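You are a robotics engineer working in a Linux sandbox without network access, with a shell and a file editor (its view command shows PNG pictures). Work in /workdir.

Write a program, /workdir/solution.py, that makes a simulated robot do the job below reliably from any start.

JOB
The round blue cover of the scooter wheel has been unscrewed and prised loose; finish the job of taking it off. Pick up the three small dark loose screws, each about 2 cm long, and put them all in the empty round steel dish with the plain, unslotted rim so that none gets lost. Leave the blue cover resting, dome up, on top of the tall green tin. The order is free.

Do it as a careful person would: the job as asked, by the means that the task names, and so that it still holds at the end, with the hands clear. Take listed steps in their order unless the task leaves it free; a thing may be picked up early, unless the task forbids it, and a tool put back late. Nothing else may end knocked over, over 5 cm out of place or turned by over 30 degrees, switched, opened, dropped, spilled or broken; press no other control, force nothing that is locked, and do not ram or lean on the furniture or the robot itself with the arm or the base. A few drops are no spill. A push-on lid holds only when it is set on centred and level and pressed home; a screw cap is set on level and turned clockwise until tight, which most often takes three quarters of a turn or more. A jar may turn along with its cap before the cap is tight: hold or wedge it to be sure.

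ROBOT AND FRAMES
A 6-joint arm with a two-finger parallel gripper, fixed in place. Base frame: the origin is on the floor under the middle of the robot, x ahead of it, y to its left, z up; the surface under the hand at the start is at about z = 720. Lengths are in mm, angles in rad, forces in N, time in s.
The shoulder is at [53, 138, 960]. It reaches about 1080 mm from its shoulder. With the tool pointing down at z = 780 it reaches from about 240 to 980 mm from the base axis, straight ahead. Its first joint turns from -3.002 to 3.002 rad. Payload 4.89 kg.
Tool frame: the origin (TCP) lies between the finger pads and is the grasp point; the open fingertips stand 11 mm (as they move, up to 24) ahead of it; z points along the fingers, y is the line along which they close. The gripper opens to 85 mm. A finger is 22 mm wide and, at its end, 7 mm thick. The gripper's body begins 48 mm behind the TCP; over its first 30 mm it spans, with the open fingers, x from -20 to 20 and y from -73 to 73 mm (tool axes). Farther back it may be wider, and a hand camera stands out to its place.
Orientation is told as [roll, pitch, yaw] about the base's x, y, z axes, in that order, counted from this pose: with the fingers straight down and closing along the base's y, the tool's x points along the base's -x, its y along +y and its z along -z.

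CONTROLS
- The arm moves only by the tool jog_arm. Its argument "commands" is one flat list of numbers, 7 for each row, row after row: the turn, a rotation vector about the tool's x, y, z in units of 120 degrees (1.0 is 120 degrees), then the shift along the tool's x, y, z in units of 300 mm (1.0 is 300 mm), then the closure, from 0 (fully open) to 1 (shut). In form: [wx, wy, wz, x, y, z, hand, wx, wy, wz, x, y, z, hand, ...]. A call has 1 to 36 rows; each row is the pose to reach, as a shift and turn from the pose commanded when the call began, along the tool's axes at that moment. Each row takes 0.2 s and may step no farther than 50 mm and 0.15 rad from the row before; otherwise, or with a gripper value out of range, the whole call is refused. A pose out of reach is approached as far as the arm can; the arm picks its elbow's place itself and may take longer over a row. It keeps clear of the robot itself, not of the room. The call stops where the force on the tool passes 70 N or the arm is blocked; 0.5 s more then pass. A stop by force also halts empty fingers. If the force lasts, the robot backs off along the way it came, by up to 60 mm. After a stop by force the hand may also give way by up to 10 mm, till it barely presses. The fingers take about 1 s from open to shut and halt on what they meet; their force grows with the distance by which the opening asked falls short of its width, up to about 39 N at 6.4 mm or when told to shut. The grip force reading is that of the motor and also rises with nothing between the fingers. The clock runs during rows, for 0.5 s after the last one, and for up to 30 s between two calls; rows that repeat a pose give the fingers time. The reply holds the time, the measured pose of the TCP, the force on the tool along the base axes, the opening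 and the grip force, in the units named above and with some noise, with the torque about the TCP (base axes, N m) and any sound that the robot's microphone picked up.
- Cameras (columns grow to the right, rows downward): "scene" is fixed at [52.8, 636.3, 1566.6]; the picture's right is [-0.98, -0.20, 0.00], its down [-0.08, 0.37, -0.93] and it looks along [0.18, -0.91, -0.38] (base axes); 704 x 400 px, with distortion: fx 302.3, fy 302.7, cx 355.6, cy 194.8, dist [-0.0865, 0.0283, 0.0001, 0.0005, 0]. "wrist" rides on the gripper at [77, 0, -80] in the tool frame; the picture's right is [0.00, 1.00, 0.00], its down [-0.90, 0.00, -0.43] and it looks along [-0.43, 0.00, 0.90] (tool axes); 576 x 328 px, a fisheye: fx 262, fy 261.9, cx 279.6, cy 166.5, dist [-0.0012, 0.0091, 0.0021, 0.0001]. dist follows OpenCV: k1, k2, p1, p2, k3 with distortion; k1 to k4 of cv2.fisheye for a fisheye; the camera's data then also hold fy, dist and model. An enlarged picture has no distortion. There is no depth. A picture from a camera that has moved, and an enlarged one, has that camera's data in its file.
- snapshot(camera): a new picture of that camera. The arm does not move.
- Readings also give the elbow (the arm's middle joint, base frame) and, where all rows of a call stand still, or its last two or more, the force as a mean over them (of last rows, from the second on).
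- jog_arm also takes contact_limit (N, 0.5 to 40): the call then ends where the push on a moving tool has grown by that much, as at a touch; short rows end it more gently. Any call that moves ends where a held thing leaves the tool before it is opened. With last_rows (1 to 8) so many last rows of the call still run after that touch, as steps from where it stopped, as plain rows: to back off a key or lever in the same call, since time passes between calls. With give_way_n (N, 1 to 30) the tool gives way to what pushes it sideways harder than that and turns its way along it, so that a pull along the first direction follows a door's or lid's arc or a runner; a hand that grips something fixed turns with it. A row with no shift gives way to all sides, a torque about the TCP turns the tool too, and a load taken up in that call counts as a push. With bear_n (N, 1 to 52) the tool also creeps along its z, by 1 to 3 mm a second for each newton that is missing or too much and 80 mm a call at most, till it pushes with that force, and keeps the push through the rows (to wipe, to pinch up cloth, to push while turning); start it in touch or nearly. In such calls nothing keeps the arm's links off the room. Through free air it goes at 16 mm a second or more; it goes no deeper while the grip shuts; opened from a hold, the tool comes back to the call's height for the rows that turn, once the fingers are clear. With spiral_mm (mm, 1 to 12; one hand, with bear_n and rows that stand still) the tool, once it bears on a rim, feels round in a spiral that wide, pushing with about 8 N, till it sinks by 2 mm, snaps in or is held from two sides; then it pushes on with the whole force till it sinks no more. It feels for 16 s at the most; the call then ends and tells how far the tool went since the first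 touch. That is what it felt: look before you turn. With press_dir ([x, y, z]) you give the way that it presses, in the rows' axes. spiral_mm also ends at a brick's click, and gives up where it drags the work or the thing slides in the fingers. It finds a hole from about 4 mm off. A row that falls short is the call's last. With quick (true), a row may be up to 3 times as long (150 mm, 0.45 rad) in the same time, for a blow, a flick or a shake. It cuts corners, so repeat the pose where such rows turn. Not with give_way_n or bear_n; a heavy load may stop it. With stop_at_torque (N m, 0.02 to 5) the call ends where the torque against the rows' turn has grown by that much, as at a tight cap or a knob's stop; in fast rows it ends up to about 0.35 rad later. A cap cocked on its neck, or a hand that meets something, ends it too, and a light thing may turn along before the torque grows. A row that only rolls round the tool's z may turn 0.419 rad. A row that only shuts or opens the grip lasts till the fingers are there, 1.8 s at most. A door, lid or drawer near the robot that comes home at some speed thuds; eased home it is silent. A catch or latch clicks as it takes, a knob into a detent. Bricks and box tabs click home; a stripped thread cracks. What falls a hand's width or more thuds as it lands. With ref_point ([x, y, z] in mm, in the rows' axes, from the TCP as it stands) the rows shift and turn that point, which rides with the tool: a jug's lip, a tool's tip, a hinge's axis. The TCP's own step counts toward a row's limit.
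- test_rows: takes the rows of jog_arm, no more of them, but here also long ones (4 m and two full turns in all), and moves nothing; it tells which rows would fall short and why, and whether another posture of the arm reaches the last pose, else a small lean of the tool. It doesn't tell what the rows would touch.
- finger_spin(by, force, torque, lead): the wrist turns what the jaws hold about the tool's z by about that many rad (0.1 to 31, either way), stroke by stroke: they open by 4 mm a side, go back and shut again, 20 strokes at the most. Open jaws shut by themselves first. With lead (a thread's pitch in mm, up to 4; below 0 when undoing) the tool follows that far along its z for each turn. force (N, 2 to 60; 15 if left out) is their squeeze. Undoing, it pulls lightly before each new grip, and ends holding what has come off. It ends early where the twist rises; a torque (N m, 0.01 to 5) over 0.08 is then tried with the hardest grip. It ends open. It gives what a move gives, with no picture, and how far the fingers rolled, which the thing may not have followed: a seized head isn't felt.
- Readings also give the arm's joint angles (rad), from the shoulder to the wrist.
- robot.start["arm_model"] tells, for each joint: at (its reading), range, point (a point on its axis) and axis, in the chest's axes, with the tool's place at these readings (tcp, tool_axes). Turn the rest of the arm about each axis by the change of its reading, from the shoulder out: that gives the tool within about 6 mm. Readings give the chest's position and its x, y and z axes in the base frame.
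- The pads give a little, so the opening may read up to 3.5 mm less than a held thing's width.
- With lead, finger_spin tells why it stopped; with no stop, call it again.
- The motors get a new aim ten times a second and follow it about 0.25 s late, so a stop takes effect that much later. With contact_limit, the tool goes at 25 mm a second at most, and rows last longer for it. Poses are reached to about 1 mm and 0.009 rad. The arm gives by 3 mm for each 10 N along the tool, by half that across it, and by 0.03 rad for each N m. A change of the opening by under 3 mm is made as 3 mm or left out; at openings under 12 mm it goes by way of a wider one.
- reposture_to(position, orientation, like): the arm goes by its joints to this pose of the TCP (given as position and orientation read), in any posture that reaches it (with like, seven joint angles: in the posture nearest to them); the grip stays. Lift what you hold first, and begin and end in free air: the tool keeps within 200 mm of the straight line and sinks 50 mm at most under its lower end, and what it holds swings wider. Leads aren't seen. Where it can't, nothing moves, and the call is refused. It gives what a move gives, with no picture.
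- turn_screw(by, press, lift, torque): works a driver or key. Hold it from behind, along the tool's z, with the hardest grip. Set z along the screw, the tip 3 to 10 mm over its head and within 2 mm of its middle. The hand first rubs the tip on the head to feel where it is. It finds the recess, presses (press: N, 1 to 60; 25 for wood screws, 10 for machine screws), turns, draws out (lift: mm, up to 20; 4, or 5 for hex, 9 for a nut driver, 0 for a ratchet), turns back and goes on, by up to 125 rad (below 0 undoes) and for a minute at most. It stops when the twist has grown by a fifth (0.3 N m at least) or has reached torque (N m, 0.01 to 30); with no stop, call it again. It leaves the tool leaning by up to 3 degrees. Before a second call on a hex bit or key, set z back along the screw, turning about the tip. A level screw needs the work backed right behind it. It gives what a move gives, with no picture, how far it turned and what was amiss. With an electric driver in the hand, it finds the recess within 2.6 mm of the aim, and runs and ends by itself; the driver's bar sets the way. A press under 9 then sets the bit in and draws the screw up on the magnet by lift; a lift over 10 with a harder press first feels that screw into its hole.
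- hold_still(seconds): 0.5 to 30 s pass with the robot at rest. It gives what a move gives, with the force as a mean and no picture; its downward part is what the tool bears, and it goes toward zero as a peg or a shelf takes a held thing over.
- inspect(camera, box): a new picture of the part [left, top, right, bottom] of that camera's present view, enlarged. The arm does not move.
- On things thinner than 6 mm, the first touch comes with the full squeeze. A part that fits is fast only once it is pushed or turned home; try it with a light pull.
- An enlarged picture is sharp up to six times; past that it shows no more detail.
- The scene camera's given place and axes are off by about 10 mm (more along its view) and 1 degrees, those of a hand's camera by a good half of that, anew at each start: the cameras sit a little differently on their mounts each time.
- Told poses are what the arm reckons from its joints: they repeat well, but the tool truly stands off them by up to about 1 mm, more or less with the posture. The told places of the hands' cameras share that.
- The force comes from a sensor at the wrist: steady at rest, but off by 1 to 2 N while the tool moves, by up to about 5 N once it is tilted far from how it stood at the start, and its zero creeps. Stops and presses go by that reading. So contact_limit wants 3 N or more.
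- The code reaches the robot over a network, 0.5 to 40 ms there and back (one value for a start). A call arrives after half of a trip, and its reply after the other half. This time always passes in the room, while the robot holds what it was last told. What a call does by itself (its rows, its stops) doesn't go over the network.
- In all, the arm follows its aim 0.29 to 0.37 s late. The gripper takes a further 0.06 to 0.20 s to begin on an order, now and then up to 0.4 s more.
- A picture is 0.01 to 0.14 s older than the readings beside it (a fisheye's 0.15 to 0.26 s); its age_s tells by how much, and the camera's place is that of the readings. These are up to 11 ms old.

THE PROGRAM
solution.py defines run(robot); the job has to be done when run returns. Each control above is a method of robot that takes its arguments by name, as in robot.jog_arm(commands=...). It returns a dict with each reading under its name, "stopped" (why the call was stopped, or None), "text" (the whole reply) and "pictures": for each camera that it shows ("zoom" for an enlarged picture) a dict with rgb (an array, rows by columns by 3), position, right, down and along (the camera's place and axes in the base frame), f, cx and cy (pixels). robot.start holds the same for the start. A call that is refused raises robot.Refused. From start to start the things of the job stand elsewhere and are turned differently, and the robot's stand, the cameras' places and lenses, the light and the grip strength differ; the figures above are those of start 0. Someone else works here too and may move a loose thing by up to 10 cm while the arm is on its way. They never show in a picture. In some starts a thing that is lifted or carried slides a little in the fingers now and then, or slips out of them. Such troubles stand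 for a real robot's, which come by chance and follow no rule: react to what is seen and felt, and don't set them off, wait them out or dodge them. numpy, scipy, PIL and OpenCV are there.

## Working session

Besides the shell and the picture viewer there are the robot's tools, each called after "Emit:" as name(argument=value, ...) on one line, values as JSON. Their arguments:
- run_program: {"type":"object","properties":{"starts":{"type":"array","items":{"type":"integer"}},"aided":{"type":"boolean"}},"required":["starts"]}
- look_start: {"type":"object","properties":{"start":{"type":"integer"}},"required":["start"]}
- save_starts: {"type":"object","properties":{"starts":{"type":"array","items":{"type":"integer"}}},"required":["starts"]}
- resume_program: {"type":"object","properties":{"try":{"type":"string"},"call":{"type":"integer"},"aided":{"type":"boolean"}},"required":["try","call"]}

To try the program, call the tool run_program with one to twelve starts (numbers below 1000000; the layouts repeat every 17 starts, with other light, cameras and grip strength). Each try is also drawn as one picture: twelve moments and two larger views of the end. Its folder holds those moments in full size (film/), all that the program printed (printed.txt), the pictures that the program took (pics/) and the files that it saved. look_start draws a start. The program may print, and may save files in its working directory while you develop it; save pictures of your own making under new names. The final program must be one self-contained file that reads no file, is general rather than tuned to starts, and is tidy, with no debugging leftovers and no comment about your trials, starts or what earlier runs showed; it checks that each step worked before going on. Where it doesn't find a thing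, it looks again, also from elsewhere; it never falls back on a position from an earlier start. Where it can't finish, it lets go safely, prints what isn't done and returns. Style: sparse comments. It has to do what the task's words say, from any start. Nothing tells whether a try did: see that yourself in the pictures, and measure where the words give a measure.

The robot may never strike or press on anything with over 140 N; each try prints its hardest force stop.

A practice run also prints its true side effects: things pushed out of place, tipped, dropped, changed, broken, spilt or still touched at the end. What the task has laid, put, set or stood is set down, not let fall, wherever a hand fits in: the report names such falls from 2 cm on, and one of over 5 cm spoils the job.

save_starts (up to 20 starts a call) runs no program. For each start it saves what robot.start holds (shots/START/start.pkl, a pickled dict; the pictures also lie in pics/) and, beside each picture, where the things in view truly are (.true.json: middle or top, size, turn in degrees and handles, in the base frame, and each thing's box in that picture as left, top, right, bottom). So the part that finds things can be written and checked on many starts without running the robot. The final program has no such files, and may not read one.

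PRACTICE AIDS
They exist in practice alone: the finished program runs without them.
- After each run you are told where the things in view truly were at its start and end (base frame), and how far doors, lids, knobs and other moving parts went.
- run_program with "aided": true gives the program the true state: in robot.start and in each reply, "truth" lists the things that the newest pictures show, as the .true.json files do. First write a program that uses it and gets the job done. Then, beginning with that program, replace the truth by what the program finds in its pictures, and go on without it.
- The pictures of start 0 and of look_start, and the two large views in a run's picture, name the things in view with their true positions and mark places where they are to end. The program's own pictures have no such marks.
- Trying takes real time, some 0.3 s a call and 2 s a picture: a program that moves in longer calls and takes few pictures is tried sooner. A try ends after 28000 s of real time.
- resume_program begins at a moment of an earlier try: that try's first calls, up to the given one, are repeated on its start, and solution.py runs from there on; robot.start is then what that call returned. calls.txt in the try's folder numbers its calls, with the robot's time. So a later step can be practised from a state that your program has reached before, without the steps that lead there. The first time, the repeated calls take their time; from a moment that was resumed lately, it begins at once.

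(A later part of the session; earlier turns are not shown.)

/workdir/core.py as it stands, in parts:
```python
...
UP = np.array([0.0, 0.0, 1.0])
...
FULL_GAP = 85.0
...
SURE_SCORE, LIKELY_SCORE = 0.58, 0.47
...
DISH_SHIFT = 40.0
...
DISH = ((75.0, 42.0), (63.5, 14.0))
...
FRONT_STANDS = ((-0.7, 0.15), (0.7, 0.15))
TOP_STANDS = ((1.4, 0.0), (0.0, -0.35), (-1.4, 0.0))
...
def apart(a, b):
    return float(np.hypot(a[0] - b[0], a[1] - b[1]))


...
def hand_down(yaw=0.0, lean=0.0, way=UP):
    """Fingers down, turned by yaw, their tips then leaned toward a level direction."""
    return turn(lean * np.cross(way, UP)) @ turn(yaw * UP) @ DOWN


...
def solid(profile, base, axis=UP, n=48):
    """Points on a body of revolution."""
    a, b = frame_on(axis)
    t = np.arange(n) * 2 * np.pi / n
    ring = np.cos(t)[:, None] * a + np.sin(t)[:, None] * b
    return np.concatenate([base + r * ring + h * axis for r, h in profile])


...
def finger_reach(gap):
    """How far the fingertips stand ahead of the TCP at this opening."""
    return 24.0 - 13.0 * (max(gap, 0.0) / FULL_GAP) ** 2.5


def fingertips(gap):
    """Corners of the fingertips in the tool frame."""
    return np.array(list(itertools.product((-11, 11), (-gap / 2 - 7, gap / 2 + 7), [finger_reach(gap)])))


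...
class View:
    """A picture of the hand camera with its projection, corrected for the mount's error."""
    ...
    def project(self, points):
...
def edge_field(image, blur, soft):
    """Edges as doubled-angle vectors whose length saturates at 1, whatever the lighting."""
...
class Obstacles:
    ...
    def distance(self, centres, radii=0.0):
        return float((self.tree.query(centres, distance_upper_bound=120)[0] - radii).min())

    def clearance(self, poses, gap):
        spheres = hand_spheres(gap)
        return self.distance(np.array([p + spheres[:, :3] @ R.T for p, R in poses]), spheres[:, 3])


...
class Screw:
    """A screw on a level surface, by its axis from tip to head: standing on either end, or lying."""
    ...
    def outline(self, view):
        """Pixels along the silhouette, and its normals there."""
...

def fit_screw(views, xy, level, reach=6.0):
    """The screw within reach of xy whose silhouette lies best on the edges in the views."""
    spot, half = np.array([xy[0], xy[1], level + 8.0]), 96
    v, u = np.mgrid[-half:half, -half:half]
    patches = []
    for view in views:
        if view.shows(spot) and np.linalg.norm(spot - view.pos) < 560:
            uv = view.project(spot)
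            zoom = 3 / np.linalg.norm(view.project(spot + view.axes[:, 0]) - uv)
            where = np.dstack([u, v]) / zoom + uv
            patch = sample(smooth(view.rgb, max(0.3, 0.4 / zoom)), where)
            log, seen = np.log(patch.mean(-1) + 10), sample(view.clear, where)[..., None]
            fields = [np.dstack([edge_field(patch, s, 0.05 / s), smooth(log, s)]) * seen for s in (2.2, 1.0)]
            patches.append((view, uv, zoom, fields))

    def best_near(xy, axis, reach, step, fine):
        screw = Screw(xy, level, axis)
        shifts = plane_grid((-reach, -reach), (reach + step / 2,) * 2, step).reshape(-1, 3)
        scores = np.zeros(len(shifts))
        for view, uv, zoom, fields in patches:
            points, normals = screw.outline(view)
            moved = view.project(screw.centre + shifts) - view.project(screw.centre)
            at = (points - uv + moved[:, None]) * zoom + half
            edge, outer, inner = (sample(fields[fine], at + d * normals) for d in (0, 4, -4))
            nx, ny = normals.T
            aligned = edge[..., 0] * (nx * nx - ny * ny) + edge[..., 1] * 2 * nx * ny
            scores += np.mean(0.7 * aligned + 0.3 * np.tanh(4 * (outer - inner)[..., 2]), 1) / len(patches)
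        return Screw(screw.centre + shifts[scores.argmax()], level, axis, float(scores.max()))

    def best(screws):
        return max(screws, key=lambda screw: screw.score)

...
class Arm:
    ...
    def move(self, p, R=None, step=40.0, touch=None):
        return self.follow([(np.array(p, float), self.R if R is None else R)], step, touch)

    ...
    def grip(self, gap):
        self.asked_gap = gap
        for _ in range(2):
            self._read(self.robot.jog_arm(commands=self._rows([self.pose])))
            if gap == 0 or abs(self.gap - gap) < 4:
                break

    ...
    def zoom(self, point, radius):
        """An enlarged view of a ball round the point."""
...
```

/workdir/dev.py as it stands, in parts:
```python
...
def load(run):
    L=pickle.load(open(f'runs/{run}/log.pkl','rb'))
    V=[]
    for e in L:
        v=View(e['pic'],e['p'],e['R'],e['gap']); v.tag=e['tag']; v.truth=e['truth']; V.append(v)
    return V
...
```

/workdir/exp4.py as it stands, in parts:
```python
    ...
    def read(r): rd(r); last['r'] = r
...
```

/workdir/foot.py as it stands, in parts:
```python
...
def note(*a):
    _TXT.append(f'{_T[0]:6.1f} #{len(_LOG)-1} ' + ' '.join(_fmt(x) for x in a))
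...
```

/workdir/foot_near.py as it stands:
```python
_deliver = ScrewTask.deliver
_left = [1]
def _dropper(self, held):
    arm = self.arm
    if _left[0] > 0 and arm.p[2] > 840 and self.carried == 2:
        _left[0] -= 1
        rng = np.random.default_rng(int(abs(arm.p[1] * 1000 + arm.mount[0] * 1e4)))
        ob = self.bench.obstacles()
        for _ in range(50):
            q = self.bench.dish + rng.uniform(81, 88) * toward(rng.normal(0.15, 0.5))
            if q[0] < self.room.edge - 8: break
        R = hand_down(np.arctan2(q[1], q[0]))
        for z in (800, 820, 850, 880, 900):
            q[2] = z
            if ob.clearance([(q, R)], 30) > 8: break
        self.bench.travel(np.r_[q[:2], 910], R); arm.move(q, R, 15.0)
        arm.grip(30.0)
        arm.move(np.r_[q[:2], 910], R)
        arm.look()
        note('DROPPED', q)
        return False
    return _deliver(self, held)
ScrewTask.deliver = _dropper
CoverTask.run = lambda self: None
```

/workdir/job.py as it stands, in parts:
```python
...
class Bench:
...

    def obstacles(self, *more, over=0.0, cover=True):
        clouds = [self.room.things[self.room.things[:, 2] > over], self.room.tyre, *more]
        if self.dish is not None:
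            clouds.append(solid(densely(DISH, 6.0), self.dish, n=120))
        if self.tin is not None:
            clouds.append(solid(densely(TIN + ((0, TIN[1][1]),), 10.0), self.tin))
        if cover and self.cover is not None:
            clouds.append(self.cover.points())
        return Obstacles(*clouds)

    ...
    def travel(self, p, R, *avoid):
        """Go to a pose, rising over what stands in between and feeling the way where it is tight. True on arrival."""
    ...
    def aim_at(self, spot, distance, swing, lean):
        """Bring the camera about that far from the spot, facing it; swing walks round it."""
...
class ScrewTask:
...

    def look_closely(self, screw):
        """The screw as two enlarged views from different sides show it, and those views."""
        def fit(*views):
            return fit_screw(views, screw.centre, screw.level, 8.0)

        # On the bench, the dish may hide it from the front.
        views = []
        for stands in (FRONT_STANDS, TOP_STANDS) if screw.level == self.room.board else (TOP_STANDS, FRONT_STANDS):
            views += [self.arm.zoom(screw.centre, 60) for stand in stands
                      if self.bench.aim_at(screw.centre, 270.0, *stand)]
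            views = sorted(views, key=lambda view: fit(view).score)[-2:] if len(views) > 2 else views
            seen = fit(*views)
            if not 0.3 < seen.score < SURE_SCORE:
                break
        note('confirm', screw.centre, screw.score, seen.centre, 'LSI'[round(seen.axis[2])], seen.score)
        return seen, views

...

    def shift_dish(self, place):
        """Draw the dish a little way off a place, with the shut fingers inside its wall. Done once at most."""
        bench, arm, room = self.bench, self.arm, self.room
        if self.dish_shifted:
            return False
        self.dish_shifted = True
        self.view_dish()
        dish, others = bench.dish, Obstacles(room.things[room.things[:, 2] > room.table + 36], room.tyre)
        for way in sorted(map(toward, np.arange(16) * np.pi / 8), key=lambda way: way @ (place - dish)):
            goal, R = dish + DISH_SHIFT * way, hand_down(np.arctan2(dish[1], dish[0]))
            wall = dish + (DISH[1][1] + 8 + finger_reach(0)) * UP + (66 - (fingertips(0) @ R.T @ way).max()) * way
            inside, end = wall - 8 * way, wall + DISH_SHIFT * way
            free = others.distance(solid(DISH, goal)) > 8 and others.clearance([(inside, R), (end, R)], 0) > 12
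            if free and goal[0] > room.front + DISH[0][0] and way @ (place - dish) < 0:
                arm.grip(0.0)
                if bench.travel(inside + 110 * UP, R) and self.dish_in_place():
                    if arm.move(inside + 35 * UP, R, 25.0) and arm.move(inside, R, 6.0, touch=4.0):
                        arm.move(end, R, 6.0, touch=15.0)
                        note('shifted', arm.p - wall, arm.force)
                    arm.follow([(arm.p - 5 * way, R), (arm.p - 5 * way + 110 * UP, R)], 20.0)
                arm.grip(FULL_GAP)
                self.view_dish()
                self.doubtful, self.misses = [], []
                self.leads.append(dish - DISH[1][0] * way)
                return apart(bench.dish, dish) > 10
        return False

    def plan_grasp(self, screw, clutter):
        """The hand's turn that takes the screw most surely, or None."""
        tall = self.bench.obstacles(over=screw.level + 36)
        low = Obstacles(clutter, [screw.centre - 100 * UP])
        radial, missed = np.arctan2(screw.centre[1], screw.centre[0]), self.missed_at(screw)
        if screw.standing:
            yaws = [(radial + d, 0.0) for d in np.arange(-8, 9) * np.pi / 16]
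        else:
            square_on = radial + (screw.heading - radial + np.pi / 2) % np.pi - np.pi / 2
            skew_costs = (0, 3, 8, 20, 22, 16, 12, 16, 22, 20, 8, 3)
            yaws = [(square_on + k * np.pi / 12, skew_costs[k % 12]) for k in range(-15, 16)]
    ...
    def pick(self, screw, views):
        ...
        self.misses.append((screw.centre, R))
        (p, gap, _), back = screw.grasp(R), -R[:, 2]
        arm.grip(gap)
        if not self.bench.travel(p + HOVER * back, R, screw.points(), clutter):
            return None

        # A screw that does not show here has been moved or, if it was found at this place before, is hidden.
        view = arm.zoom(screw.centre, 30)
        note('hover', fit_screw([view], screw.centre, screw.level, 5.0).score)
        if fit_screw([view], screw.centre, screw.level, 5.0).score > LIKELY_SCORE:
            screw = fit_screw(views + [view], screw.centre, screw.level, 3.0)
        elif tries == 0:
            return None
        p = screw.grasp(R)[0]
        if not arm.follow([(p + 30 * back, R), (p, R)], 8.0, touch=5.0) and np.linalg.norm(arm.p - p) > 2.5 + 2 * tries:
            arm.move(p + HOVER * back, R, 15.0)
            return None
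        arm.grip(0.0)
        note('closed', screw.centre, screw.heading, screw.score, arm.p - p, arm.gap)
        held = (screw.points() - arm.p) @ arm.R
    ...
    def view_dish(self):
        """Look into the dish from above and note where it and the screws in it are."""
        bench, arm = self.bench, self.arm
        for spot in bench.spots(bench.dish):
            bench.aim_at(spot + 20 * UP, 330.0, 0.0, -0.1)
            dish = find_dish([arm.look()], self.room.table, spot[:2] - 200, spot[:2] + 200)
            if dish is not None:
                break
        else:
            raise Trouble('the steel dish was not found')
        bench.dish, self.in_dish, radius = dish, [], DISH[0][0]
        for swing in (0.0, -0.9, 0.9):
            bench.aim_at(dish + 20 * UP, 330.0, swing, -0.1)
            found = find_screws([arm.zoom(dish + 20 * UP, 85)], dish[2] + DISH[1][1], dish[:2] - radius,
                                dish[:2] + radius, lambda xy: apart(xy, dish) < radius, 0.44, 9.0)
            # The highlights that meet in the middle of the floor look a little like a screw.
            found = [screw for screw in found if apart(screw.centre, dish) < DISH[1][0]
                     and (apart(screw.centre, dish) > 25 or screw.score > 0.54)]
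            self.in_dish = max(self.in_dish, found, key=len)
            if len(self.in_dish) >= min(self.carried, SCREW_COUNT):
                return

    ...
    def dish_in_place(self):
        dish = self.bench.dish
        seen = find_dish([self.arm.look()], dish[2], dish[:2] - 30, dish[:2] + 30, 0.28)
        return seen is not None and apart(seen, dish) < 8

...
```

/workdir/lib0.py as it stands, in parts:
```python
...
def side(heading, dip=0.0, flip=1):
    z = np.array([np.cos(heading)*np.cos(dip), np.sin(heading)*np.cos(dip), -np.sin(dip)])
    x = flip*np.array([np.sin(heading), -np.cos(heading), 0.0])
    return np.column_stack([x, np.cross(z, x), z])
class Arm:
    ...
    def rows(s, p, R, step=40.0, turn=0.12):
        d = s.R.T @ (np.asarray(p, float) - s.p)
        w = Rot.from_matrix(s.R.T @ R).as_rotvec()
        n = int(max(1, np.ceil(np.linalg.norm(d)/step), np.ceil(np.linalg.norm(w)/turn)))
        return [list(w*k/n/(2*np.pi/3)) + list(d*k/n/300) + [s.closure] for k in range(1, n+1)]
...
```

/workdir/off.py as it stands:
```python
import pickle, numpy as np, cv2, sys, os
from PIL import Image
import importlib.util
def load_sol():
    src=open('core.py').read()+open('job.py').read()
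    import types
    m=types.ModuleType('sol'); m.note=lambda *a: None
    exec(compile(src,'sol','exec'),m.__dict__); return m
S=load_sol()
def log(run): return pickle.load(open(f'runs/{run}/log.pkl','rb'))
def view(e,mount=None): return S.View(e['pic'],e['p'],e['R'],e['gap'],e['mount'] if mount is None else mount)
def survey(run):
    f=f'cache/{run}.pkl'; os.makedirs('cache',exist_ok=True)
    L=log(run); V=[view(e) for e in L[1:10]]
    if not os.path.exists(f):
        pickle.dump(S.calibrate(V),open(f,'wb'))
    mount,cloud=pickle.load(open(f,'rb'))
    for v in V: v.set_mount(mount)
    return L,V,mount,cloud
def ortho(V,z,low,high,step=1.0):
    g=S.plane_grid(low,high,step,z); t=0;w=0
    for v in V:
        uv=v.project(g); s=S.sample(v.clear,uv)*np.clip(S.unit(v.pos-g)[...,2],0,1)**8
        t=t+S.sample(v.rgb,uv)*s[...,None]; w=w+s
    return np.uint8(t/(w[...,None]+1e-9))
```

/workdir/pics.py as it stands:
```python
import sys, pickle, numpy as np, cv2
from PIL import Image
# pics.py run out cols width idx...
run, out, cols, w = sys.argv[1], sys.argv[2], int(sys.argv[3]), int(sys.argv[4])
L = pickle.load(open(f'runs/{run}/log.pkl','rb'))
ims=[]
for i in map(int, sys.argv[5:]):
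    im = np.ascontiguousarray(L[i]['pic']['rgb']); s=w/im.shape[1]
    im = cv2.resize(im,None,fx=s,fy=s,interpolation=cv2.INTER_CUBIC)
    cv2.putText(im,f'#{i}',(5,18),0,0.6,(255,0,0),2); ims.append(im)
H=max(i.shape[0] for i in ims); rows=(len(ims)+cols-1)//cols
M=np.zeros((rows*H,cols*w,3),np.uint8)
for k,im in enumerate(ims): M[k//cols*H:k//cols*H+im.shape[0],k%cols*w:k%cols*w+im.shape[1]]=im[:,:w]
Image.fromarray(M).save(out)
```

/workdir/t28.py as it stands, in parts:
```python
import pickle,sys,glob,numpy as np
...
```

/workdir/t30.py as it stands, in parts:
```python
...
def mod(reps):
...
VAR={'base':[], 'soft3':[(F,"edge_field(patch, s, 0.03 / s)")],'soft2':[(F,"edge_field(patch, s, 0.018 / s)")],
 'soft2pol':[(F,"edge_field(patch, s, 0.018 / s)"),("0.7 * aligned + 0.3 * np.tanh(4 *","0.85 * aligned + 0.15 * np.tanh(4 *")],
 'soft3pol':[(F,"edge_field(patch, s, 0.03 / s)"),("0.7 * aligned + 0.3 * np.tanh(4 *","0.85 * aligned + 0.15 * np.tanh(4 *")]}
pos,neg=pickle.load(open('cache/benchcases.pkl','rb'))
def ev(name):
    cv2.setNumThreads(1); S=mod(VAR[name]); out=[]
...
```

```bash
cd /workdir && cat > t31.py <<'EOF'
from t30 import *
from PIL import Image
S=mod(VAR['soft2pol']); rows=[]
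for c in pos:
    if (c['run'][:3]+c['run'][9:], round(c['score'],2)) in (('035208',0.59),('035213',0.4),('035212',0.49),('035206',0.27)):
        V=[S.View(e['pic'],e['p'],e['R'],e['gap'],e['mount']) for e in c['es']]
        fit=lambda *v:S.fit_screw(v,c['start'],c['level'],8.0)
        s=fit(*V); print(c['run'],c['truth']['centre'],'all',s.centre.round(1),round(s.heading,2),s.standing,round(s.score,2),[(f.centre[:2].round(0).tolist(),round(float(f.heading),1),f.standing+0,round(f.score,2)) for f in map(fit,V)])
        row=[]
        for v in V:
            uv=v.project(s.centre); im=np.uint8(np.clip(v.rgb*2.5,0,255)).copy()
            for p in s.outline(v)[0]: cv2.circle(im,tuple(np.int32(p+0.5).tolist()),1,(255,0,0),-1)
            row.append(cv2.resize(cv2.getRectSubPix(im,(200,200),tuple(map(float,uv))),(250,250)))
        row+=[np.zeros((250,250,3),np.uint8)]*(5-len(row)); rows.append(np.hstack(row))
Image.fromarray(np.vstack(rows)).save('v/a.png')
EOF
python3 t31.py | sed 's/np.int64//g'
```

```text
035_start206 [650.0, -15.0, 725.0] all [646.2 -14.1 729.7] 0.0 True 0.27 [([654.0, -8.0], -1.6, (0), 0.44), ([648.0, -14.0], -3.1, (1), 0.44), ([657.0, -18.0], 1.8, (0), 0.48)]
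035_start208 [799.0, 119.0, 725.0] all [799.4 119.8 724.4] -2.02 False 0.52 [([804.0, 116.0], -1.7, (0), 0.57), ([804.0, 117.0], -1.7, (0), 0.63), ([804.0, 119.0], 1.7, (0), 0.57)]
035_start212 [850.0, 125.0, 725.0] all [849.2 125.2 725. ] 2.54 False 0.55 [([848.0, 124.0], 2.6, (0), 0.6), ([847.0, 124.0], 2.4, (0), 0.45), ([850.0, 125.0], 2.6, (0), 0.61), ([846.0, 128.0], -3.1, (1), 0.48), ([845.0, 123.0], 2.7, (0), 0.47)]
035_start213 [749.0, 7.0, 725.0] all [746.2   8.2 724.3] -0.97 False 0.41 [([754.0, 3.0], -1.4, (0), 0.57), ([756.0, -1.0], -3.1, (1), 0.63), ([752.0, 5.0], -0.6, (0), 0.55), ([746.0, 9.0], -1.0, (0), 0.61), ([748.0, 7.0], -0.9, (0), 0.48)]
```

View /workdir/v/a.png

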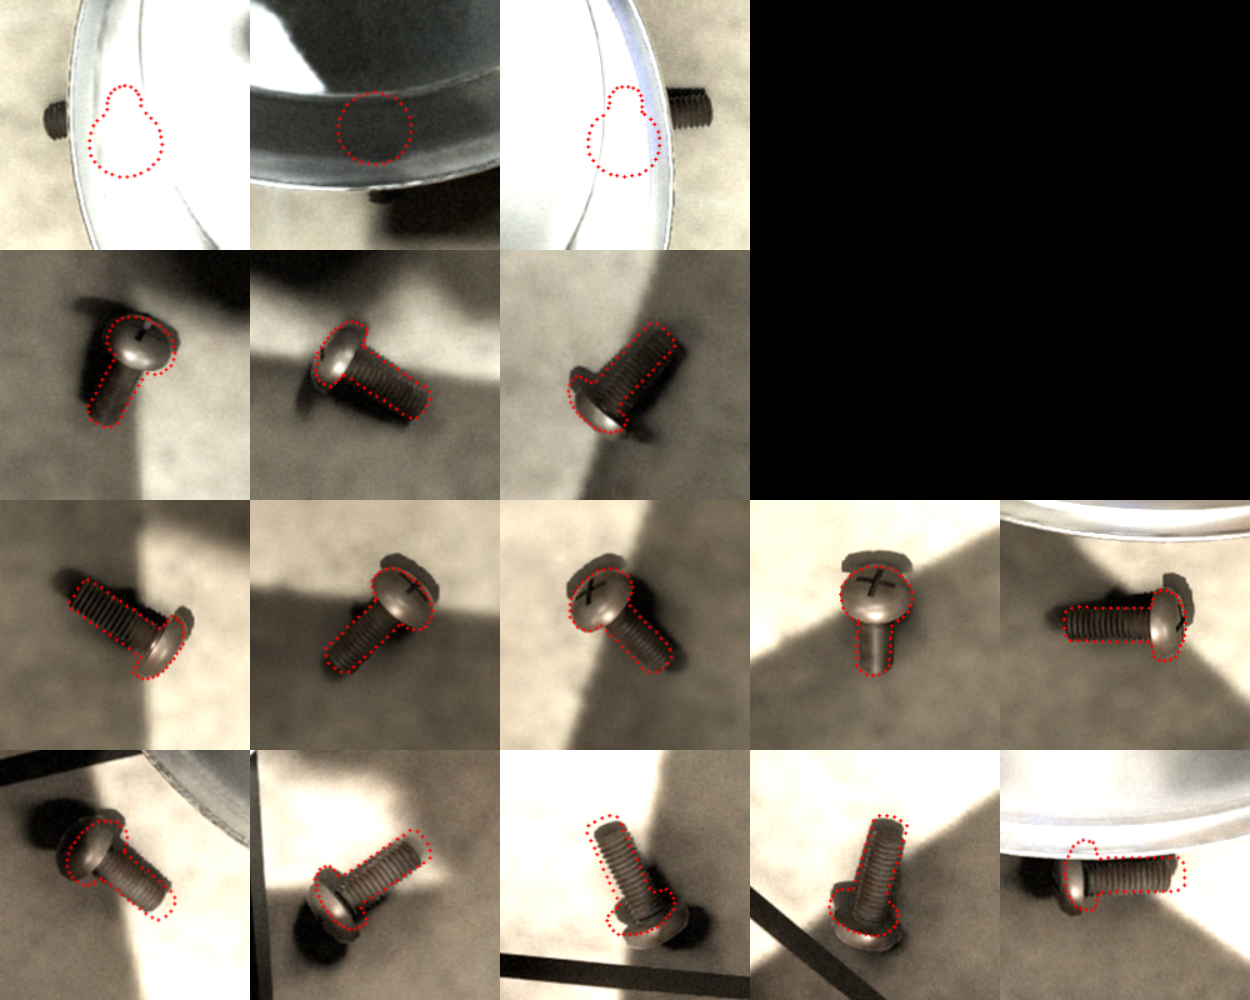

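```bash
cd /workdir && cat > t32.py <<'EOF'
from t30 import *
WIDE=[("    return best(best_near(centre, axis, 1.0, 0.2, 1) for centre, axis in starts)","    fine = best(best_near(centre, axis, 4.0, 0.4, 1) for centre, axis in starts)\n    return best_near(fine.centre, fine.axis, 0.4, 0.2, 1)")]
def TOP(expr): return [("        scores = np.zeros(len(shifts))\n","        scores = []\n"),
  ("scores += np.mean(","scores.append(np.mean("),(", 1) / len(patches)\n",", 1))\n        n = len(scores)\n        scores = "+expr+" if n else np.zeros(len(shifts))\n")]
W="np.average(np.sort(scores, 0), 0, np.minimum(np.arange(n) + 1, n - 1 + (n == 1)) ** 2)"
V2={'wide':WIDE,'wide+top':WIDE+TOP("np.sort(scores, 0)[-max(2, n - 2):].mean(0)"),
    'soft+wide':WIDE+VAR['soft2pol'],'soft+wide+top':WIDE+VAR['soft2pol']+TOP("np.sort(scores, 0)[-max(2, n - 2):].mean(0)"),
    'soft+wide+w':WIDE+VAR['soft2pol']+TOP(W),'wide+w':WIDE+TOP(W)}
def ev2(name):
    cv2.setNumThreads(1); S=mod(V2[name]); out=[]
    for c in pos+neg:
        V=[S.View(e['pic'],e['p'],e['R'],e['gap'],e['mount']) for e in c['es']]
        s=S.fit_screw(V,c['start'],c['level'],8.0); t=c['truth']
        out.append([s.score,np.hypot(*(s.centre-t['centre'])[:2])+10*(s.standing!=(t['centre'][2]>727)) if t else -1])
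    return np.array(out)
if __name__=='__main__':
    names=list(V2)
    with mp.Pool(2) as p: R=p.map(ev2,names)
    n=len(pos)
    for name,o in zip(names,R):
        mx=np.sort(o[n:,0])[-3:]; good=o[:n,1]<2.5
        print(name,'neg',mx.round(2),'accurate',good.sum(),'low',np.sort(o[:n,0][good])[:6].round(2),'bad',' '.join(f"{pos[i]['run'][:3]}{pos[i]['run'][9:]}:{o[i,0]:.2f}/{o[i,1]:.0f}" for i in np.flatnonzero(~good)))
EOF
time python3 t32.py
```

```text
wide neg [0.29 0.34 0.36] accurate 31 low [0.22 0.35 0.38 0.41 0.41 0.43] bad 02383:0.25/5 02385:0.24/4 02468:0.19/24 02478:0.21/18 035206:0.22/6 035208:0.49/5
wide+top neg [0.4  0.4  0.41] accurate 30 low [0.32 0.45 0.47 0.53 0.55 0.57] bad 02383:0.25/5 02385:0.24/4 02468:0.29/6 02478:0.32/18 035206:0.31/6 035208:0.58/5 035213:0.49/3
soft+wide neg [0.29 0.37 0.37] accurate 31 low [0.39 0.43 0.49 0.52 0.52 0.53] bad 02383:0.29/5 02385:0.27/8 02468:0.22/21 02478:0.22/14 02485:0.23/3 035206:0.27/14
soft+wide+top neg [0.4  0.42 0.43] accurate 31 low [0.38 0.52 0.55 0.6  0.61 0.64] bad 02383:0.29/5 02385:0.27/8 02468:0.32/15 02478:0.32/17 035206:0.35/6 035208:0.58/6
soft+wide+w neg [0.37 0.4  0.4 ] accurate 31 low [0.53 0.57 0.57 0.6  0.6  0.62] bad 02383:0.29/5 02385:0.27/8 02468:0.27/15 02478:0.30/17 02485:0.27/3 035206:0.31/6
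wide+w neg [0.38 0.38 0.38] accurate 30 low [0.29 0.45 0.47 0.52 0.54 0.55] bad 02383:0.25/5 02385:0.24/4 02468:0.25/7 02478:0.30/18 035206:0.28/6 035208:0.55/5 035213:0.47/3
real	1m8.847s
user	2m8.742s
sys	0m4.609s
```

```bash
cd /workdir && python3 - <<'EOF'
def rep(s, a, b):
    assert s.count(a) == 1, (a, s.count(a))
    return s.replace(a, b)
c = open('core.py').read()
c = rep(c, '''def fit_screw(views, xy, level, reach=6.0):
    """The screw within reach of xy whose silhouette lies best on the edges in the views."""
''', '''def fit_screw(views, xy, level, reach, faint=False):
    """The screw within reach of xy whose silhouette lies best on the edges in the views.

    faint is for sharp views of a screw that may lie in shadow or be hidden from one side.
    """
    soft, shading, slack = (0.018, 0.15, 4.0) if faint else (0.05, 0.3, 1.0)
''')
c = rep(c, "edge_field(patch, s, 0.05 / s)", "edge_field(patch, s, soft / s)")
c = rep(c, '''            patches.append((view, uv, zoom, fields))

''', '''            patches.append((view, uv, zoom, fields))
    if not patches:
        return Screw(xy, level, UP)
    weights = np.minimum(np.arange(len(patches)) + 1, max(len(patches) - 1, 1) if faint else 1) ** 2

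''')
c = rep(c, "        scores = np.zeros(len(shifts))\n", "        scores = []\n")
c = rep(c, '''            scores += np.mean(0.7 * aligned + 0.3 * np.tanh(4 * (outer - inner)[..., 2]), 1) / len(patches)
''', '''            scores.append(np.mean((1 - shading) * aligned + shading * np.tanh(4 * (outer - inner)[..., 2]), 1))
        scores = np.average(np.sort(scores, 0), 0, weights)
''')
c = rep(c, "best_near(centre, axis, 1.0, 0.2, 1)", "best_near(centre, axis, slack, 0.2, 1)")
open('core.py', 'w').write(c)
j = open('job.py').read()
a = j.index("    def look_closely(self, screw):")
b = j.index("            if not 0.3 < seen.score < SURE_SCORE:")
j = j[:a] + '''    def refit(self, screw, views, reach):
        return fit_screw(views, screw.centre, screw.level, reach, faint=screw.level == self.room.table)

    def look_closely(self, screw):
        """The screw as enlarged views from different sides show it, and those views."""
        views = []
        for stands in (FRONT_STANDS, TOP_STANDS) if screw.level == self.room.board else (TOP_STANDS, FRONT_STANDS):
            views += [self.arm.zoom(screw.centre, 60) for stand in stands
                      if self.bench.aim_at(screw.centre, 270.0, *stand)]
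            seen = self.refit(screw, views, 8.0)
''' + j[b:]
j = rep(j, '''        note('hover', fit_screw([view], screw.centre, screw.level, 5.0).score)
        if fit_screw([view], screw.centre, screw.level, 5.0).score > LIKELY_SCORE:
            screw = fit_screw(views + [view], screw.centre, screw.level, 3.0)
''', '''        note('hover', self.refit(screw, [view], 5.0).score)
        if self.refit(screw, [view], 5.0).score > LIKELY_SCORE:
            screw = self.refit(screw, views + [view], 3.0)
''')
open('job.py', 'w').write(j)
EOF
grep -n "fit_screw" core.py job.py; python3 - <<'EOF'
import sys; sys.path.insert(0,'/workdir')
import os; os.chdir('/workdir')
from off import *
pos,neg=pickle.load(open('cache/benchcases.pkl','rb')); o=[]
for c in pos[-14:]+neg[:6]:
    V=[view(e) for e in c['es']]; s=S.fit_screw(V,c['start'],c['level'],8.0,True); t=c['truth']
    o.append(f"{s.score:.2f}/{np.hypot(*(s.centre-t['centre'])[:2]) if t else -1:.0f}")
print(*o)
EOF
cat core.py job.py foot.py foot_near.py > solution.py && python3 -c "import solution"
```

```text
core.py:607:def fit_screw(views, xy, level, reach, faint=False):
core.py:684:    for screw in sorted((fit_screw(views, xy, level, reach) for xy in spots), key=lambda s: -s.score):
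job.py:162:        return fit_screw(views, screw.centre, screw.level, reach, faint=screw.level == self.room.table)
0.74/1 0.71/1 0.31/6 0.75/0 0.57/1 0.68/2 0.73/1 0.60/1 0.57/1 0.63/1 0.54/1 0.74/1 0.80/1 0.63/1 0.34/-1 0.35/-1 0.37/-1 0.26/-1 0.36/-1 0.29/-1
```

Emit:
run_program(starts=[208,212,213,225,226,229,230,232], aided=true)

```text
start 208: the program ran to its end; ended at 680 s after 336 calls; force stops 0; side effects: none; picture: runs/036_start208/film.png
truly, at the start (base frame, mm): steel parts dish middle [739.0, 76.0, 741.0], turned -174.0 degrees; wheel cover middle [500.0, -290.0, 824.0], turned -90.0 degrees; grease tin middle [507.0, -672.0, 809.0], turned 179.0 degrees; spark plug middle [791.0, 301.0, 926.0], turned -90.0 degrees
truly, at the end (base frame, mm): cover screw middle [679.0, 61.0, 744.0], turned 170.0 degrees; steel parts dish middle [704.0, 77.0, 741.0], turned -173.0 degrees; cover screw middle [678.0, 103.0, 739.0], turned 100.0 degrees; cover screw middle [716.0, 77.0, 739.0], turned -49.0 degrees; wheel cover middle [500.0, -290.0, 824.0], turned -90.0 degrees; grease tin middle [507.0, -672.0, 809.0], turned 179.0 degrees; spark plug middle [791.0, 301.0, 926.0], turned -90.0 degrees; screwdriver middle [874.0, -185.0, 865.0], turned 6.0 degrees; wire brush middle [1019.0, -41.0, 858.0], turned -118.0 degrees
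truly, parts that move: wheel axle turns from 0 (shut) to 360 (open) degrees: 0 at the start, 0 to 0 on the way, 0 at the end
Not done: the cover is not resting on the green tin.

start 212: the program ran to its end; ended at 191 s after 107 calls; force stops 0; side effects: none; picture: runs/036_start212/film.png
truly, at the start (base frame, mm): cover screw middle [923.0, 130.0, 860.0], turned 16.0 degrees; steel parts dish middle [793.0, 65.0, 741.0], turned 161.0 degrees; cover screw middle [893.0, 161.0, 860.0], turned -134.0 degrees; cover screw middle [916.0, -21.0, 860.0], turned 169.0 degrees; wheel cover middle [550.0, -290.0, 824.0], turned -90.0 degrees; grease tin middle [554.0, -713.0, 809.0], turned -10.0 degrees; scooter wheel middle [670.0, -350.0, 767.0], turned -90.0 degrees
truly, at the end (base frame, mm): cover screw middle [784.0, 94.0, 744.0], turned 14.0 degrees; steel parts dish middle [793.0, 65.0, 741.0], turned 161.0 degrees; cover screw middle [755.0, 96.0, 739.0], turned -47.0 degrees; cover screw middle [823.0, 66.0, 744.0], turned 175.0 degrees; wheel cover middle [550.0, -290.0, 824.0], turned -90.0 degrees; grease tin middle [554.0, -713.0, 809.0], turned -10.0 degrees; spark plug middle [841.0, 301.0, 926.0], turned -90.0 degrees; wire brush middle [1069.0, -41.0, 858.0], turned -118.0 degrees; screwdriver middle [924.0, -185.0, 865.0], turned 6.0 degrees
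Not done: the cover is not resting on the green tin.

start 213: the program ran to its end; ended at 855 s after 410 calls; force stops 0; side effects: none; picture: runs/036_start213/film.png
truly, at the start (base frame, mm): steel parts dish middle [710.0, -62.0, 741.0], turned -7.0 degrees; wheel cover middle [450.0, -340.0, 824.0], turned -90.0 degrees; grease tin middle [498.0, -768.0, 809.0], turned 177.0 degrees; scooter wheel middle [570.0, -400.0, 767.0], turned -90.0 degrees; screwdriver middle [824.0, -235.0, 865.0], turned 6.0 degrees; hammer middle [885.0, -477.0, 861.0], turned -93.0 degrees
truly, at the end (base frame, mm): steel parts dish middle [675.0, -64.0, 741.0], turned -8.0 degrees; wheel cover middle [450.0, -340.0, 824.0], turned -90.0 degrees; grease tin middle [498.0, -768.0, 809.0], turned 177.0 degrees; brake drum middle [811.0, -691.0, 738.0], turned -90.0 degrees; crankcase half middle [801.0, -885.0, 759.0], turned -90.0 degrees; hammer middle [885.0, -477.0, 861.0], turned -93.0 degrees; gear shaft middle [975.0, -724.0, 742.0], turned -90.0 degrees; scooter wheel middle [570.0, -400.0, 767.0], turned -90.0 degrees; clutch cover middle [556.0, -967.0, 740.0], turned -90.0 degrees; wheel axle middle [1072.0, -478.0, 931.0], turned to 0.0 degrees (shut 0.0, open 360.0); screwdriver middle [824.0, -235.0, 865.0], turned 6.0 degrees
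truly, parts that move: wheel axle turns from 0 (shut) to 360 (open) degrees: 0 at the start, 0 to 0 on the way, 0 at the end
Gave up a step: no other loose screw was found.
Not done: only 2 of 3 screws are in the dish.
Not done: the cover is not resting on the green tin.

start 225: the program ran to its end; ended at 217 s after 124 calls; force stops 0; side effects: none; picture: runs/036_start225/film.png
truly, at the start (base frame, mm): cover screw middle [869.0, 27.0, 860.0], turned 151.0 degrees; steel parts dish middle [739.0, 76.0, 741.0], turned -174.0 degrees; cover screw middle [901.0, 51.0, 860.0], turned 117.0 degrees; cover screw middle [909.0, -29.0, 860.0], turned -22.0 degrees; wheel cover middle [500.0, -290.0, 824.0], turned -90.0 degrees; grease tin middle [507.0, -672.0, 809.0], turned 179.0 degrees; scooter wheel middle [620.0, -350.0, 767.0], turned -90.0 degrees
truly, at the end (base frame, mm): cover screw middle [729.0, 105.0, 744.0], turned 152.0 degrees; steel parts dish middle [739.0, 76.0, 741.0], turned -174.0 degrees; cover screw middle [737.0, 62.0, 739.0], turned -52.0 degrees; cover screw middle [768.0, 75.0, 744.0], turned -12.0 degrees; wheel cover middle [500.0, -290.0, 824.0], turned -90.0 degrees; grease tin middle [507.0, -672.0, 809.0], turned 179.0 degrees; spark plug middle [791.0, 301.0, 926.0], turned -90.0 degrees; wire brush middle [1019.0, -41.0, 858.0], turned -118.0 degrees; screwdriver middle [874.0, -185.0, 865.0], turned 6.0 degrees
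Not done: the cover is not resting on the green tin.

start 226: the program ran to its end; ended at 329 s after 183 calls; force stops 0; side effects: none; picture: runs/036_start226/film.png
truly, at the start (base frame, mm): steel parts dish middle [783.0, 1.0, 741.0], turned -69.0 degrees; wheel cover middle [550.0, -290.0, 824.0], turned -90.0 degrees; grease tin middle [568.0, -685.0, 809.0], turned -2.0 degrees; spark plug middle [841.0, 301.0, 926.0], turned -90.0 degrees; old engine middle [886.0, 494.0, 852.0], turned -90.0 degrees
truly, at the end (base frame, mm): cover screw middle [725.0, 1.0, 739.0], turned 162.0 degrees; steel parts dish middle [750.0, -14.0, 741.0], turned -71.0 degrees; cover screw middle [782.0, -13.0, 739.0], turned 151.0 degrees; cover screw middle [749.0, -28.0, 739.0], turned -62.0 degrees; wheel cover middle [550.0, -290.0, 824.0], turned -90.0 degrees; grease tin middle [568.0, -685.0, 809.0], turned -2.0 degrees; screwdriver middle [924.0, -185.0, 865.0], turned 6.0 degrees; spark plug middle [841.0, 301.0, 926.0], turned -90.0 degrees; wire brush middle [1069.0, -41.0, 858.0], turned -118.0 degrees; scooter wheel middle [670.0, -350.0, 767.0], turned -90.0 degrees
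truly, parts that move: wheel axle turns from 0 (shut) to 360 (open) degrees: 0 at the start, 0 to 0 on the way, 0 at the end
Not done: the cover is not resting on the green tin.

start 229: the program ran to its end; ended at 162 s after 93 calls; force stops 0; side effects: none; picture: runs/036_start229/film.png
truly, at the start (base frame, mm): steel parts dish middle [793.0, 65.0, 741.0], turned 161.0 degrees; wheel cover middle [550.0, -290.0, 824.0], turned -90.0 degrees; grease tin middle [554.0, -713.0, 809.0], turned -10.0 degrees; scooter wheel middle [670.0, -350.0, 767.0], turned -90.0 degrees
truly, at the end (base frame, mm): cover screw middle [785.0, 92.0, 744.0], turned 14.0 degrees; steel parts dish middle [793.0, 65.0, 741.0], turned 161.0 degrees; cover screw middle [824.0, 63.0, 744.0], turned 174.0 degrees; wheel cover middle [550.0, -290.0, 824.0], turned -90.0 degrees; grease tin middle [554.0, -713.0, 809.0], turned -10.0 degrees; spark plug middle [841.0, 301.0, 926.0], turned -90.0 degrees; screwdriver middle [924.0, -185.0, 865.0], turned 6.0 degrees; wire brush middle [1069.0, -41.0, 858.0], turned -118.0 degrees; scooter wheel middle [670.0, -350.0, 767.0], turned -90.0 degrees; scooter fork middle [1167.0, -39.0, 902.0], turned -90.0 degrees
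Not done: the cover is not resting on the green tin.

start 230: the program ran to its end; ended at 747 s after 334 calls; force stops 0; side effects: none; picture: runs/036_start230/film.png
truly, at the start (base frame, mm): steel parts dish middle [710.0, -62.0, 741.0], turned -7.0 degrees; cover screw middle [800.0, -80.0, 860.0], turned -145.0 degrees; wheel cover middle [450.0, -340.0, 824.0], turned -90.0 degrees; grease tin middle [498.0, -768.0, 809.0], turned 177.0 degrees; spark plug middle [741.0, 251.0, 926.0], turned -90.0 degrees; old engine middle [786.0, 444.0, 852.0], turned -90.0 degrees
truly, at the end (base frame, mm): cover screw middle [693.0, -46.0, 739.0], turned 166.0 degrees; steel parts dish middle [710.0, -62.0, 741.0], turned -7.0 degrees; cover screw middle [740.0, -62.0, 744.0], turned 71.0 degrees; wheel cover middle [450.0, -340.0, 824.0], turned -90.0 degrees; grease tin middle [498.0, -768.0, 809.0], turned 177.0 degrees; brake drum middle [812.0, -691.0, 738.0], turned -90.0 degrees; crankcase half middle [801.0, -885.0, 759.0], turned -90.0 degrees; scooter wheel middle [570.0, -400.0, 767.0], turned -90.0 degrees; clutch cover middle [556.0, -967.0, 740.0], turned -90.0 degrees; hammer middle [886.0, -477.0, 861.0], turned -93.0 degrees; clutch bell middle [559.0, -1086.0, 740.0], turned -90.0 degrees
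truly, parts that move: wheel axle turns from 0 (shut) to 360 (open) degrees: 0 at the start, 0 to 0 on the way, 0 at the end
Gave up a step: no other loose screw was found.
Not done: only 2 of 3 screws are in the dish.
Not done: the cover is not resting on the green tin.

start 232: the program ran to its end; ended at 382 s after 206 calls; force stops 0; side effects: none; picture: runs/036_start232/film.png
truly, at the start (base frame, mm): steel parts dish middle [737.0, 51.0, 741.0], turned -180.0 degrees; cover screw middle [854.0, 145.0, 860.0], turned -171.0 degrees; wheel cover middle [500.0, -240.0, 824.0], turned -90.0 degrees; grease tin middle [521.0, -637.0, 809.0], turned 37.0 degrees; scooter wheel middle [620.0, -300.0, 767.0], turned -90.0 degrees
truly, at the end (base frame, mm): cover screw middle [686.0, 11.0, 739.0], turned 46.0 degrees; steel parts dish middle [703.0, 37.0, 741.0], turned -180.0 degrees; cover screw middle [695.0, 65.0, 744.0], turned -177.0 degrees; cover screw middle [733.0, 38.0, 744.0], turned 28.0 degrees; wheel cover middle [500.0, -240.0, 824.0], turned -90.0 degrees; grease tin middle [521.0, -637.0, 809.0], turned 37.0 degrees; screwdriver middle [874.0, -135.0, 865.0], turned 6.0 degrees; spark plug middle [791.0, 351.0, 926.0], turned -90.0 degrees; wire brush middle [1019.0, 9.0, 858.0], turned -118.0 degrees; scooter wheel middle [620.0, -300.0, 767.0], turned -90.0 degrees
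truly, parts that move: wheel axle turns from 0 (shut) to 360 (open) degrees: 0 at the start, 0 to 0 on the way, 0 at the end
Not done: the cover is not resting on the green tin.
```

```bash
cd /workdir && python3 t28.py 036 | cut -c1-200; python3 summ.py 036 | sed -E 's/ c0\.[0-3][0-9][LSI]//g; s/ c-0\.[0-9]*[LSI]//g' | cut -c1-330; grep -A12 DROPPED runs/036_start229/notes.txt | cut -c1-170; python3 - <<'EOF'
import pickle
L=pickle.load(open('/workdir/runs/036_start229/log.pkl','rb')); print(len(L))
for e in L[-4:]: print([t['centre'] for t in e['truth'] if t['name']=='cover screw'])
EOF
```

```text
208 edge 823.0 #25 [793, 9, 730] r=86 #92 [793, 9, 730] r=112
212 edge 873.0
213 edge 773.0 #30 [858, 2, 726] r=161 #142 [858, 2, 726] r=195
225 edge 823.0
226 edge 873.0 #25 [878, 61, 725] r=112 #41 [878, 61, 725] r=148
229 edge 873.0 #25 [862, 94, 725] r=75
230 edge 773.0 #25 [750, -134, 730] r=82
232 edge 823.0 #25 [822, 98, 725] r=97 #52 [822, 98, 725] r=134
 208 c0.87S g11.8 =1/1 c0.85S g11.8 =2/2 c0.85S g11.8 D =2/2 c0.52L SHIFT c0.52L c0.58S g11.8 t =3/3
 212 c0.87S g11.5 t =1/1 c0.87S g11.5 =2/2 c0.87S g0.0 c0.69L g11.5 t D =3/3
 213 c0.77S g11.6 t SLIP@72.6[739.9 -61.9 873.1] =1/1 c0.75S HOVER0.33 c0.75S g11.6 =2/2 c0.78L g11.6 D =2/2 SHIFT
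 225 c0.89S g11.5 =1/1 c0.88S g11.5 =2/2 c0.90S g11.5 SLIP@144.9[900.6 52.5 953.9] D =2/2 c0.75L g11.5 =3/3
 226 c0.86S g11.6 =1/1 c0.88S g11.6 =2/2 c0.85S g11.6 D =2/2 c0.67L NOGRASP SHIFT c0.73L g11.6 =3/3
 229 c0.87S g11.5 =1/1 c0.83S g11.5 =2/2 c0.86S g11.5 D =3/3
 230 c0.90S g11.2 t TOUCH@77.3 =1/1 c0.86S g11.5 =2/2 c0.89S g11.5 t D =2/2 c0.59S NOGRASP TOUCH@315.8 c0.65S NOGRASP
 232 c0.90S g11.5 =1/1 c0.90S g11.5 t =2/2 c0.91S g11.5 D =2/2 c0.61L NOGRASP SHIFT c0.70L g10.8 =3/3
 147.6 #25 DROPPED [857.2 115.7 880.0]
 151.2 #26 dish [794.0 64.0] 0.88
 152.6 #27 screws 731.51 (([825.2 62.9], 0.80), ([785.4 92.5], 0.77))
 156.5 #28 screws 731.51 (([824.8 63.0], 0.78), ([778.6 95.6], 0.65))
 161.6 #29 screws 731.51 (([825.0 63.5], 0.90), ([785.2 92.5], 0.77), ([756.6 18.3], 0.48))
 161.6 #29 stored 3 3
 161.6 #29 cpu 35.52
30
[[785.0, 92.0, 744.0], [862.0, 94.0, 725.0], [824.0, 63.0, 744.0]]
[[785.0, 92.0, 744.0], [824.0, 63.0, 744.0]]
[[785.0, 92.0, 744.0], [824.0, 63.0, 744.0]]
[[785.0, 92.0, 744.0], [824.0, 63.0, 744.0]]
```

```bash
cd /workdir && cat > t33.py <<'EOF'
import glob,re,pickle,numpy as np,collections
T=[];F=[]
for d in sorted(glob.glob('runs/02[234]_*')+glob.glob('runs/03[56]_*')):
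    L=pickle.load(open(d+'/log.pkl','rb')); dish=None
    for l in open(d+'/notes.txt').read().split('\n'):
        w=l.split()
        if len(w)<4: continue
        idx=int(w[1][1:])
        if w[2]=='dish' and float(w[-1])>0.52: dish=np.array(re.findall(r'\[(.*?)\]',l)[0].split(),float)
        if w[2]=='screws' and 728<float(w[3])<740:
            tr=[t['centre'] for e in L[idx-1:idx+1] for t in e['truth'] or [] if t['name']=='cover screw' and 733<t['centre'][2]<760]
            for xy,sc in re.findall(r'\(\[(.*?)\], ([\d\.]+)\)',l):
                xy=np.array(xy.split(),float); sc=float(sc); r=np.hypot(*(xy-dish))
                if r<63.5 and (r>25 or sc>0.54):
                    dd=min([np.hypot(*(xy-t[:2])) for t in tr]+[99]); (T if dd<10 else F).append((sc,round(r),round(dd),d[5:8]+d[14:],idx))
print(len(T),np.percentile([t[0] for t in T],[1,5,10,25,50]).round(2)); print('weak true',[t[:2] for t in sorted(T)[:22]]); print('false',sorted(F,reverse=True))
EOF
python3 t33.py; python3 pics.py 036_start229 v/a.png 3 400 27 28 29; grep -B1 -A6 "no grasp" runs/036_start230/notes.txt | cut -c1-150 | head -9; grep room runs/036_start230/notes.txt
```

```text
655 [0.63 0.67 0.7  0.76 0.8 ]
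weak true [(0.46, 50), (0.49, 51), (0.58, 26), (0.61, 27), (0.61, 27), (0.62, 29), (0.62, 52), (0.63, 27), (0.63, 33), (0.63, 38), (0.64, 28), (0.64, 31), (0.64, 35), (0.65, 31), (0.65, 35), (0.65, 35), (0.65, 41), (0.65, 41), (0.66, 20), (0.66, 30), (0.66, 31), (0.66, 32)]
false [(0.71, 39, 11, '035206', 86), (0.51, 63, 78, '035207', 75), (0.49, 61, 80, '036232', 55), (0.48, 59, 79, '036229', 29), (0.47, 59, 80, '036232', 50), (0.45, 63, 99, '02381', 30), (0.44, 57, 72, '02272', 24)]
 288.5 #53 confirm [750.0 -133.5 729.2] 0.50 [750.3 -133.6 729.2] S 0.59
 288.5 #53 no grasp [750.3 -133.6 729.2] 0
 293.0 #54 dish [710.0 -62.0] 0.85
 294.4 #55 screws 733.22 (([700.8 -32.5], 0.80), ([741.5 -61.5], 0.73))
 298.4 #56 screws 733.22 (([741.5 -61.8], 0.79), ([694.6 -30.2], 0.67), ([765.8 -18.2], 0.46))
 304.4 #57 screws 733.22 (([740.8 -61.0], 0.87), ([700.2 -32.7], 0.77))
 311.8 #58 dish [710.0 -62.0] 0.78
 315.8 #58 short [692.1 -18.8 765.2] [692.7 -18.9 771.6] stopped in row 7: the force on the tool changed by as much as was asked; th [-0.300 0.200 1.2
--
  25.1 #9 room [-0.3 4.2 -2.7 -0.0 0.0 0.0] 719.22 849.68 [570.5 -399.6 719.2] 420.94 1177
```

View /workdir/v/a.png

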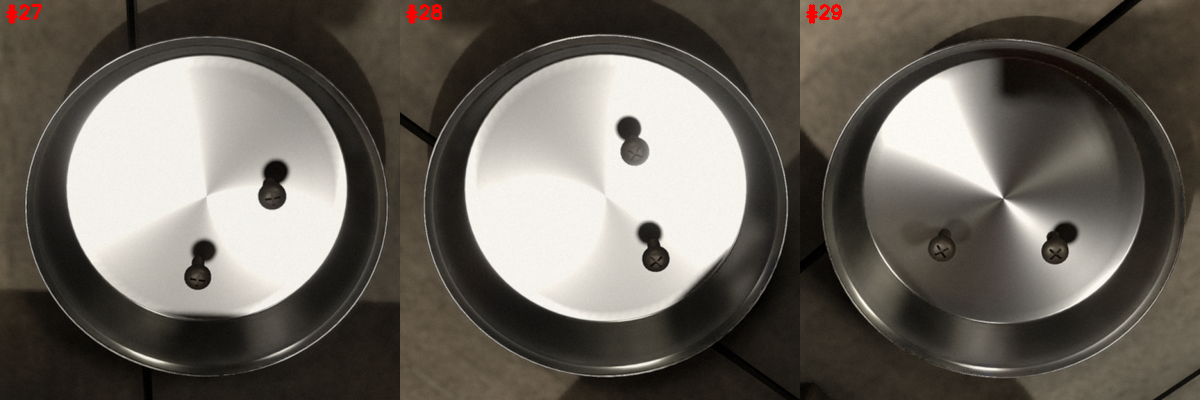

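```bash
cd /workdir && python3 - <<'EOF'
def rep(s, a, b):
    assert s.count(a) == 1, (a, s.count(a))
    return s.replace(a, b)
j = open('job.py').read()
a = j.index("    def shift_dish(self, place):")
b = j.index("    def plan_grasp(self")
j = j[:a] + '''    def shift_dish(self, place):
        """Make room by moving the dish a little way off a place, once at most. True if it moved."""
        if self.dish_shifted:
            return False
        self.dish_shifted = True
        self.view_dish()
        home = self.bench.dish
        for way in sorted(map(toward, np.arange(16) * np.pi / 8), key=lambda way: way @ (place - home))[:7]:
            self.slide_dish(way)
            if apart(self.bench.dish, home) > 6:
                self.doubtful, self.misses = [], []
                self.leads.append(home - DISH[1][0] * way)
                return True
        return False

    def slide_dish(self, way):
        """Draw the dish along with the shut fingers inside its wall, if there is room that way."""
        bench, arm, dish = self.bench, self.arm, self.bench.dish
        goal, R = dish + DISH_SHIFT * way, hand_down(np.arctan2(dish[1], dish[0]))
        wall = dish + (DISH[1][1] + 8 + finger_reach(0)) * UP + (66 - (fingertips(0) @ R.T @ way).max()) * way
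        inside, end = wall - 5 * way, wall + DISH_SHIFT * way
        others = bench.obstacles(over=dish[2] + 36, dish=False)
        if (goal[0] < self.room.front + DISH[0][0] or others.distance(solid(DISH, goal)) < 8
                or others.clearance([(inside, R), (end, R)], 0) < 12
                or any(apart(screw.centre, inside) < 20 for screw in self.in_dish)):
            return
        arm.grip(0.0)
        if bench.travel(inside + 110 * UP, R) and self.dish_in_place():
            if arm.move(inside + 35 * UP, R, 25.0) and arm.move(inside, R, 6.0, touch=4.0):
                arm.move(end, R, 6.0, touch=15.0)
                note('shifted', arm.p - wall, arm.force)
                arm.move(arm.p - 5 * way, R, 15.0)
            arm.move(arm.p + 110 * UP, R, 20.0)
        arm.grip(FULL_GAP)
        self.view_dish()

''' + j[b:]
j = rep(j, "def obstacles(self, *more, over=0.0, cover=True):", "def obstacles(self, *more, over=0.0, cover=True, dish=True):")
j = rep(j, "        if self.dish is not None:\n            clouds.append", "        if dish and self.dish is not None:\n            clouds.append")
j = rep(j, '''lambda xy: apart(xy, dish) < radius, 0.44, 9.0)
            # The highlights that meet in the middle of the floor look a little like a screw.
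            found = [screw for screw in found if apart(screw.centre, dish) < DISH[1][0]
                     and (apart(screw.centre, dish) > 25 or screw.score > 0.54)]
''', '''lambda xy: apart(xy, dish) < radius, 0.55, 9.0)
            found = [screw for screw in found if apart(screw.centre, dish) < DISH[1][0]]
''')
open('job.py', 'w').write(j)
EOF
grep -n -B3 -A22 "def view_dish" job.py | sed -n 4,30p; cat core.py job.py foot.py foot_near.py > solution.py && python3 -c "import solution"
```

```text
298:    def view_dish(self):
299-        """Look into the dish from above and note where it and the screws in it are."""
300-        bench, arm = self.bench, self.arm
301-        for spot in bench.spots(bench.dish):
302-            bench.aim_at(spot + 20 * UP, 330.0, 0.0, -0.1)
303-            dish = find_dish([arm.look()], self.room.table, spot[:2] - 200, spot[:2] + 200)
304-            if dish is not None:
305-                break
306-        else:
307-            raise Trouble('the steel dish was not found')
308-        bench.dish, self.in_dish, radius = dish, [], DISH[0][0]
309-        for swing in (0.0, -0.9, 0.9):
310-            bench.aim_at(dish + 20 * UP, 330.0, swing, -0.1)
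311-            found = find_screws([arm.zoom(dish + 20 * UP, 85)], dish[2] + DISH[1][1], dish[:2] - radius,
312-                                dish[:2] + radius, lambda xy: apart(xy, dish) < radius, 0.55, 9.0)
313-            found = [screw for screw in found if apart(screw.centre, dish) < DISH[1][0]]
314-            self.in_dish = max(self.in_dish, found, key=len)
315-            if len(self.in_dish) >= min(self.carried, SCREW_COUNT):
316-                return
317-
318-    @staticmethod
319-    def release_pose(held, R, spot):
320-        """The TCP at which the held screw, or else a fingertip, is just over the spot."""
```

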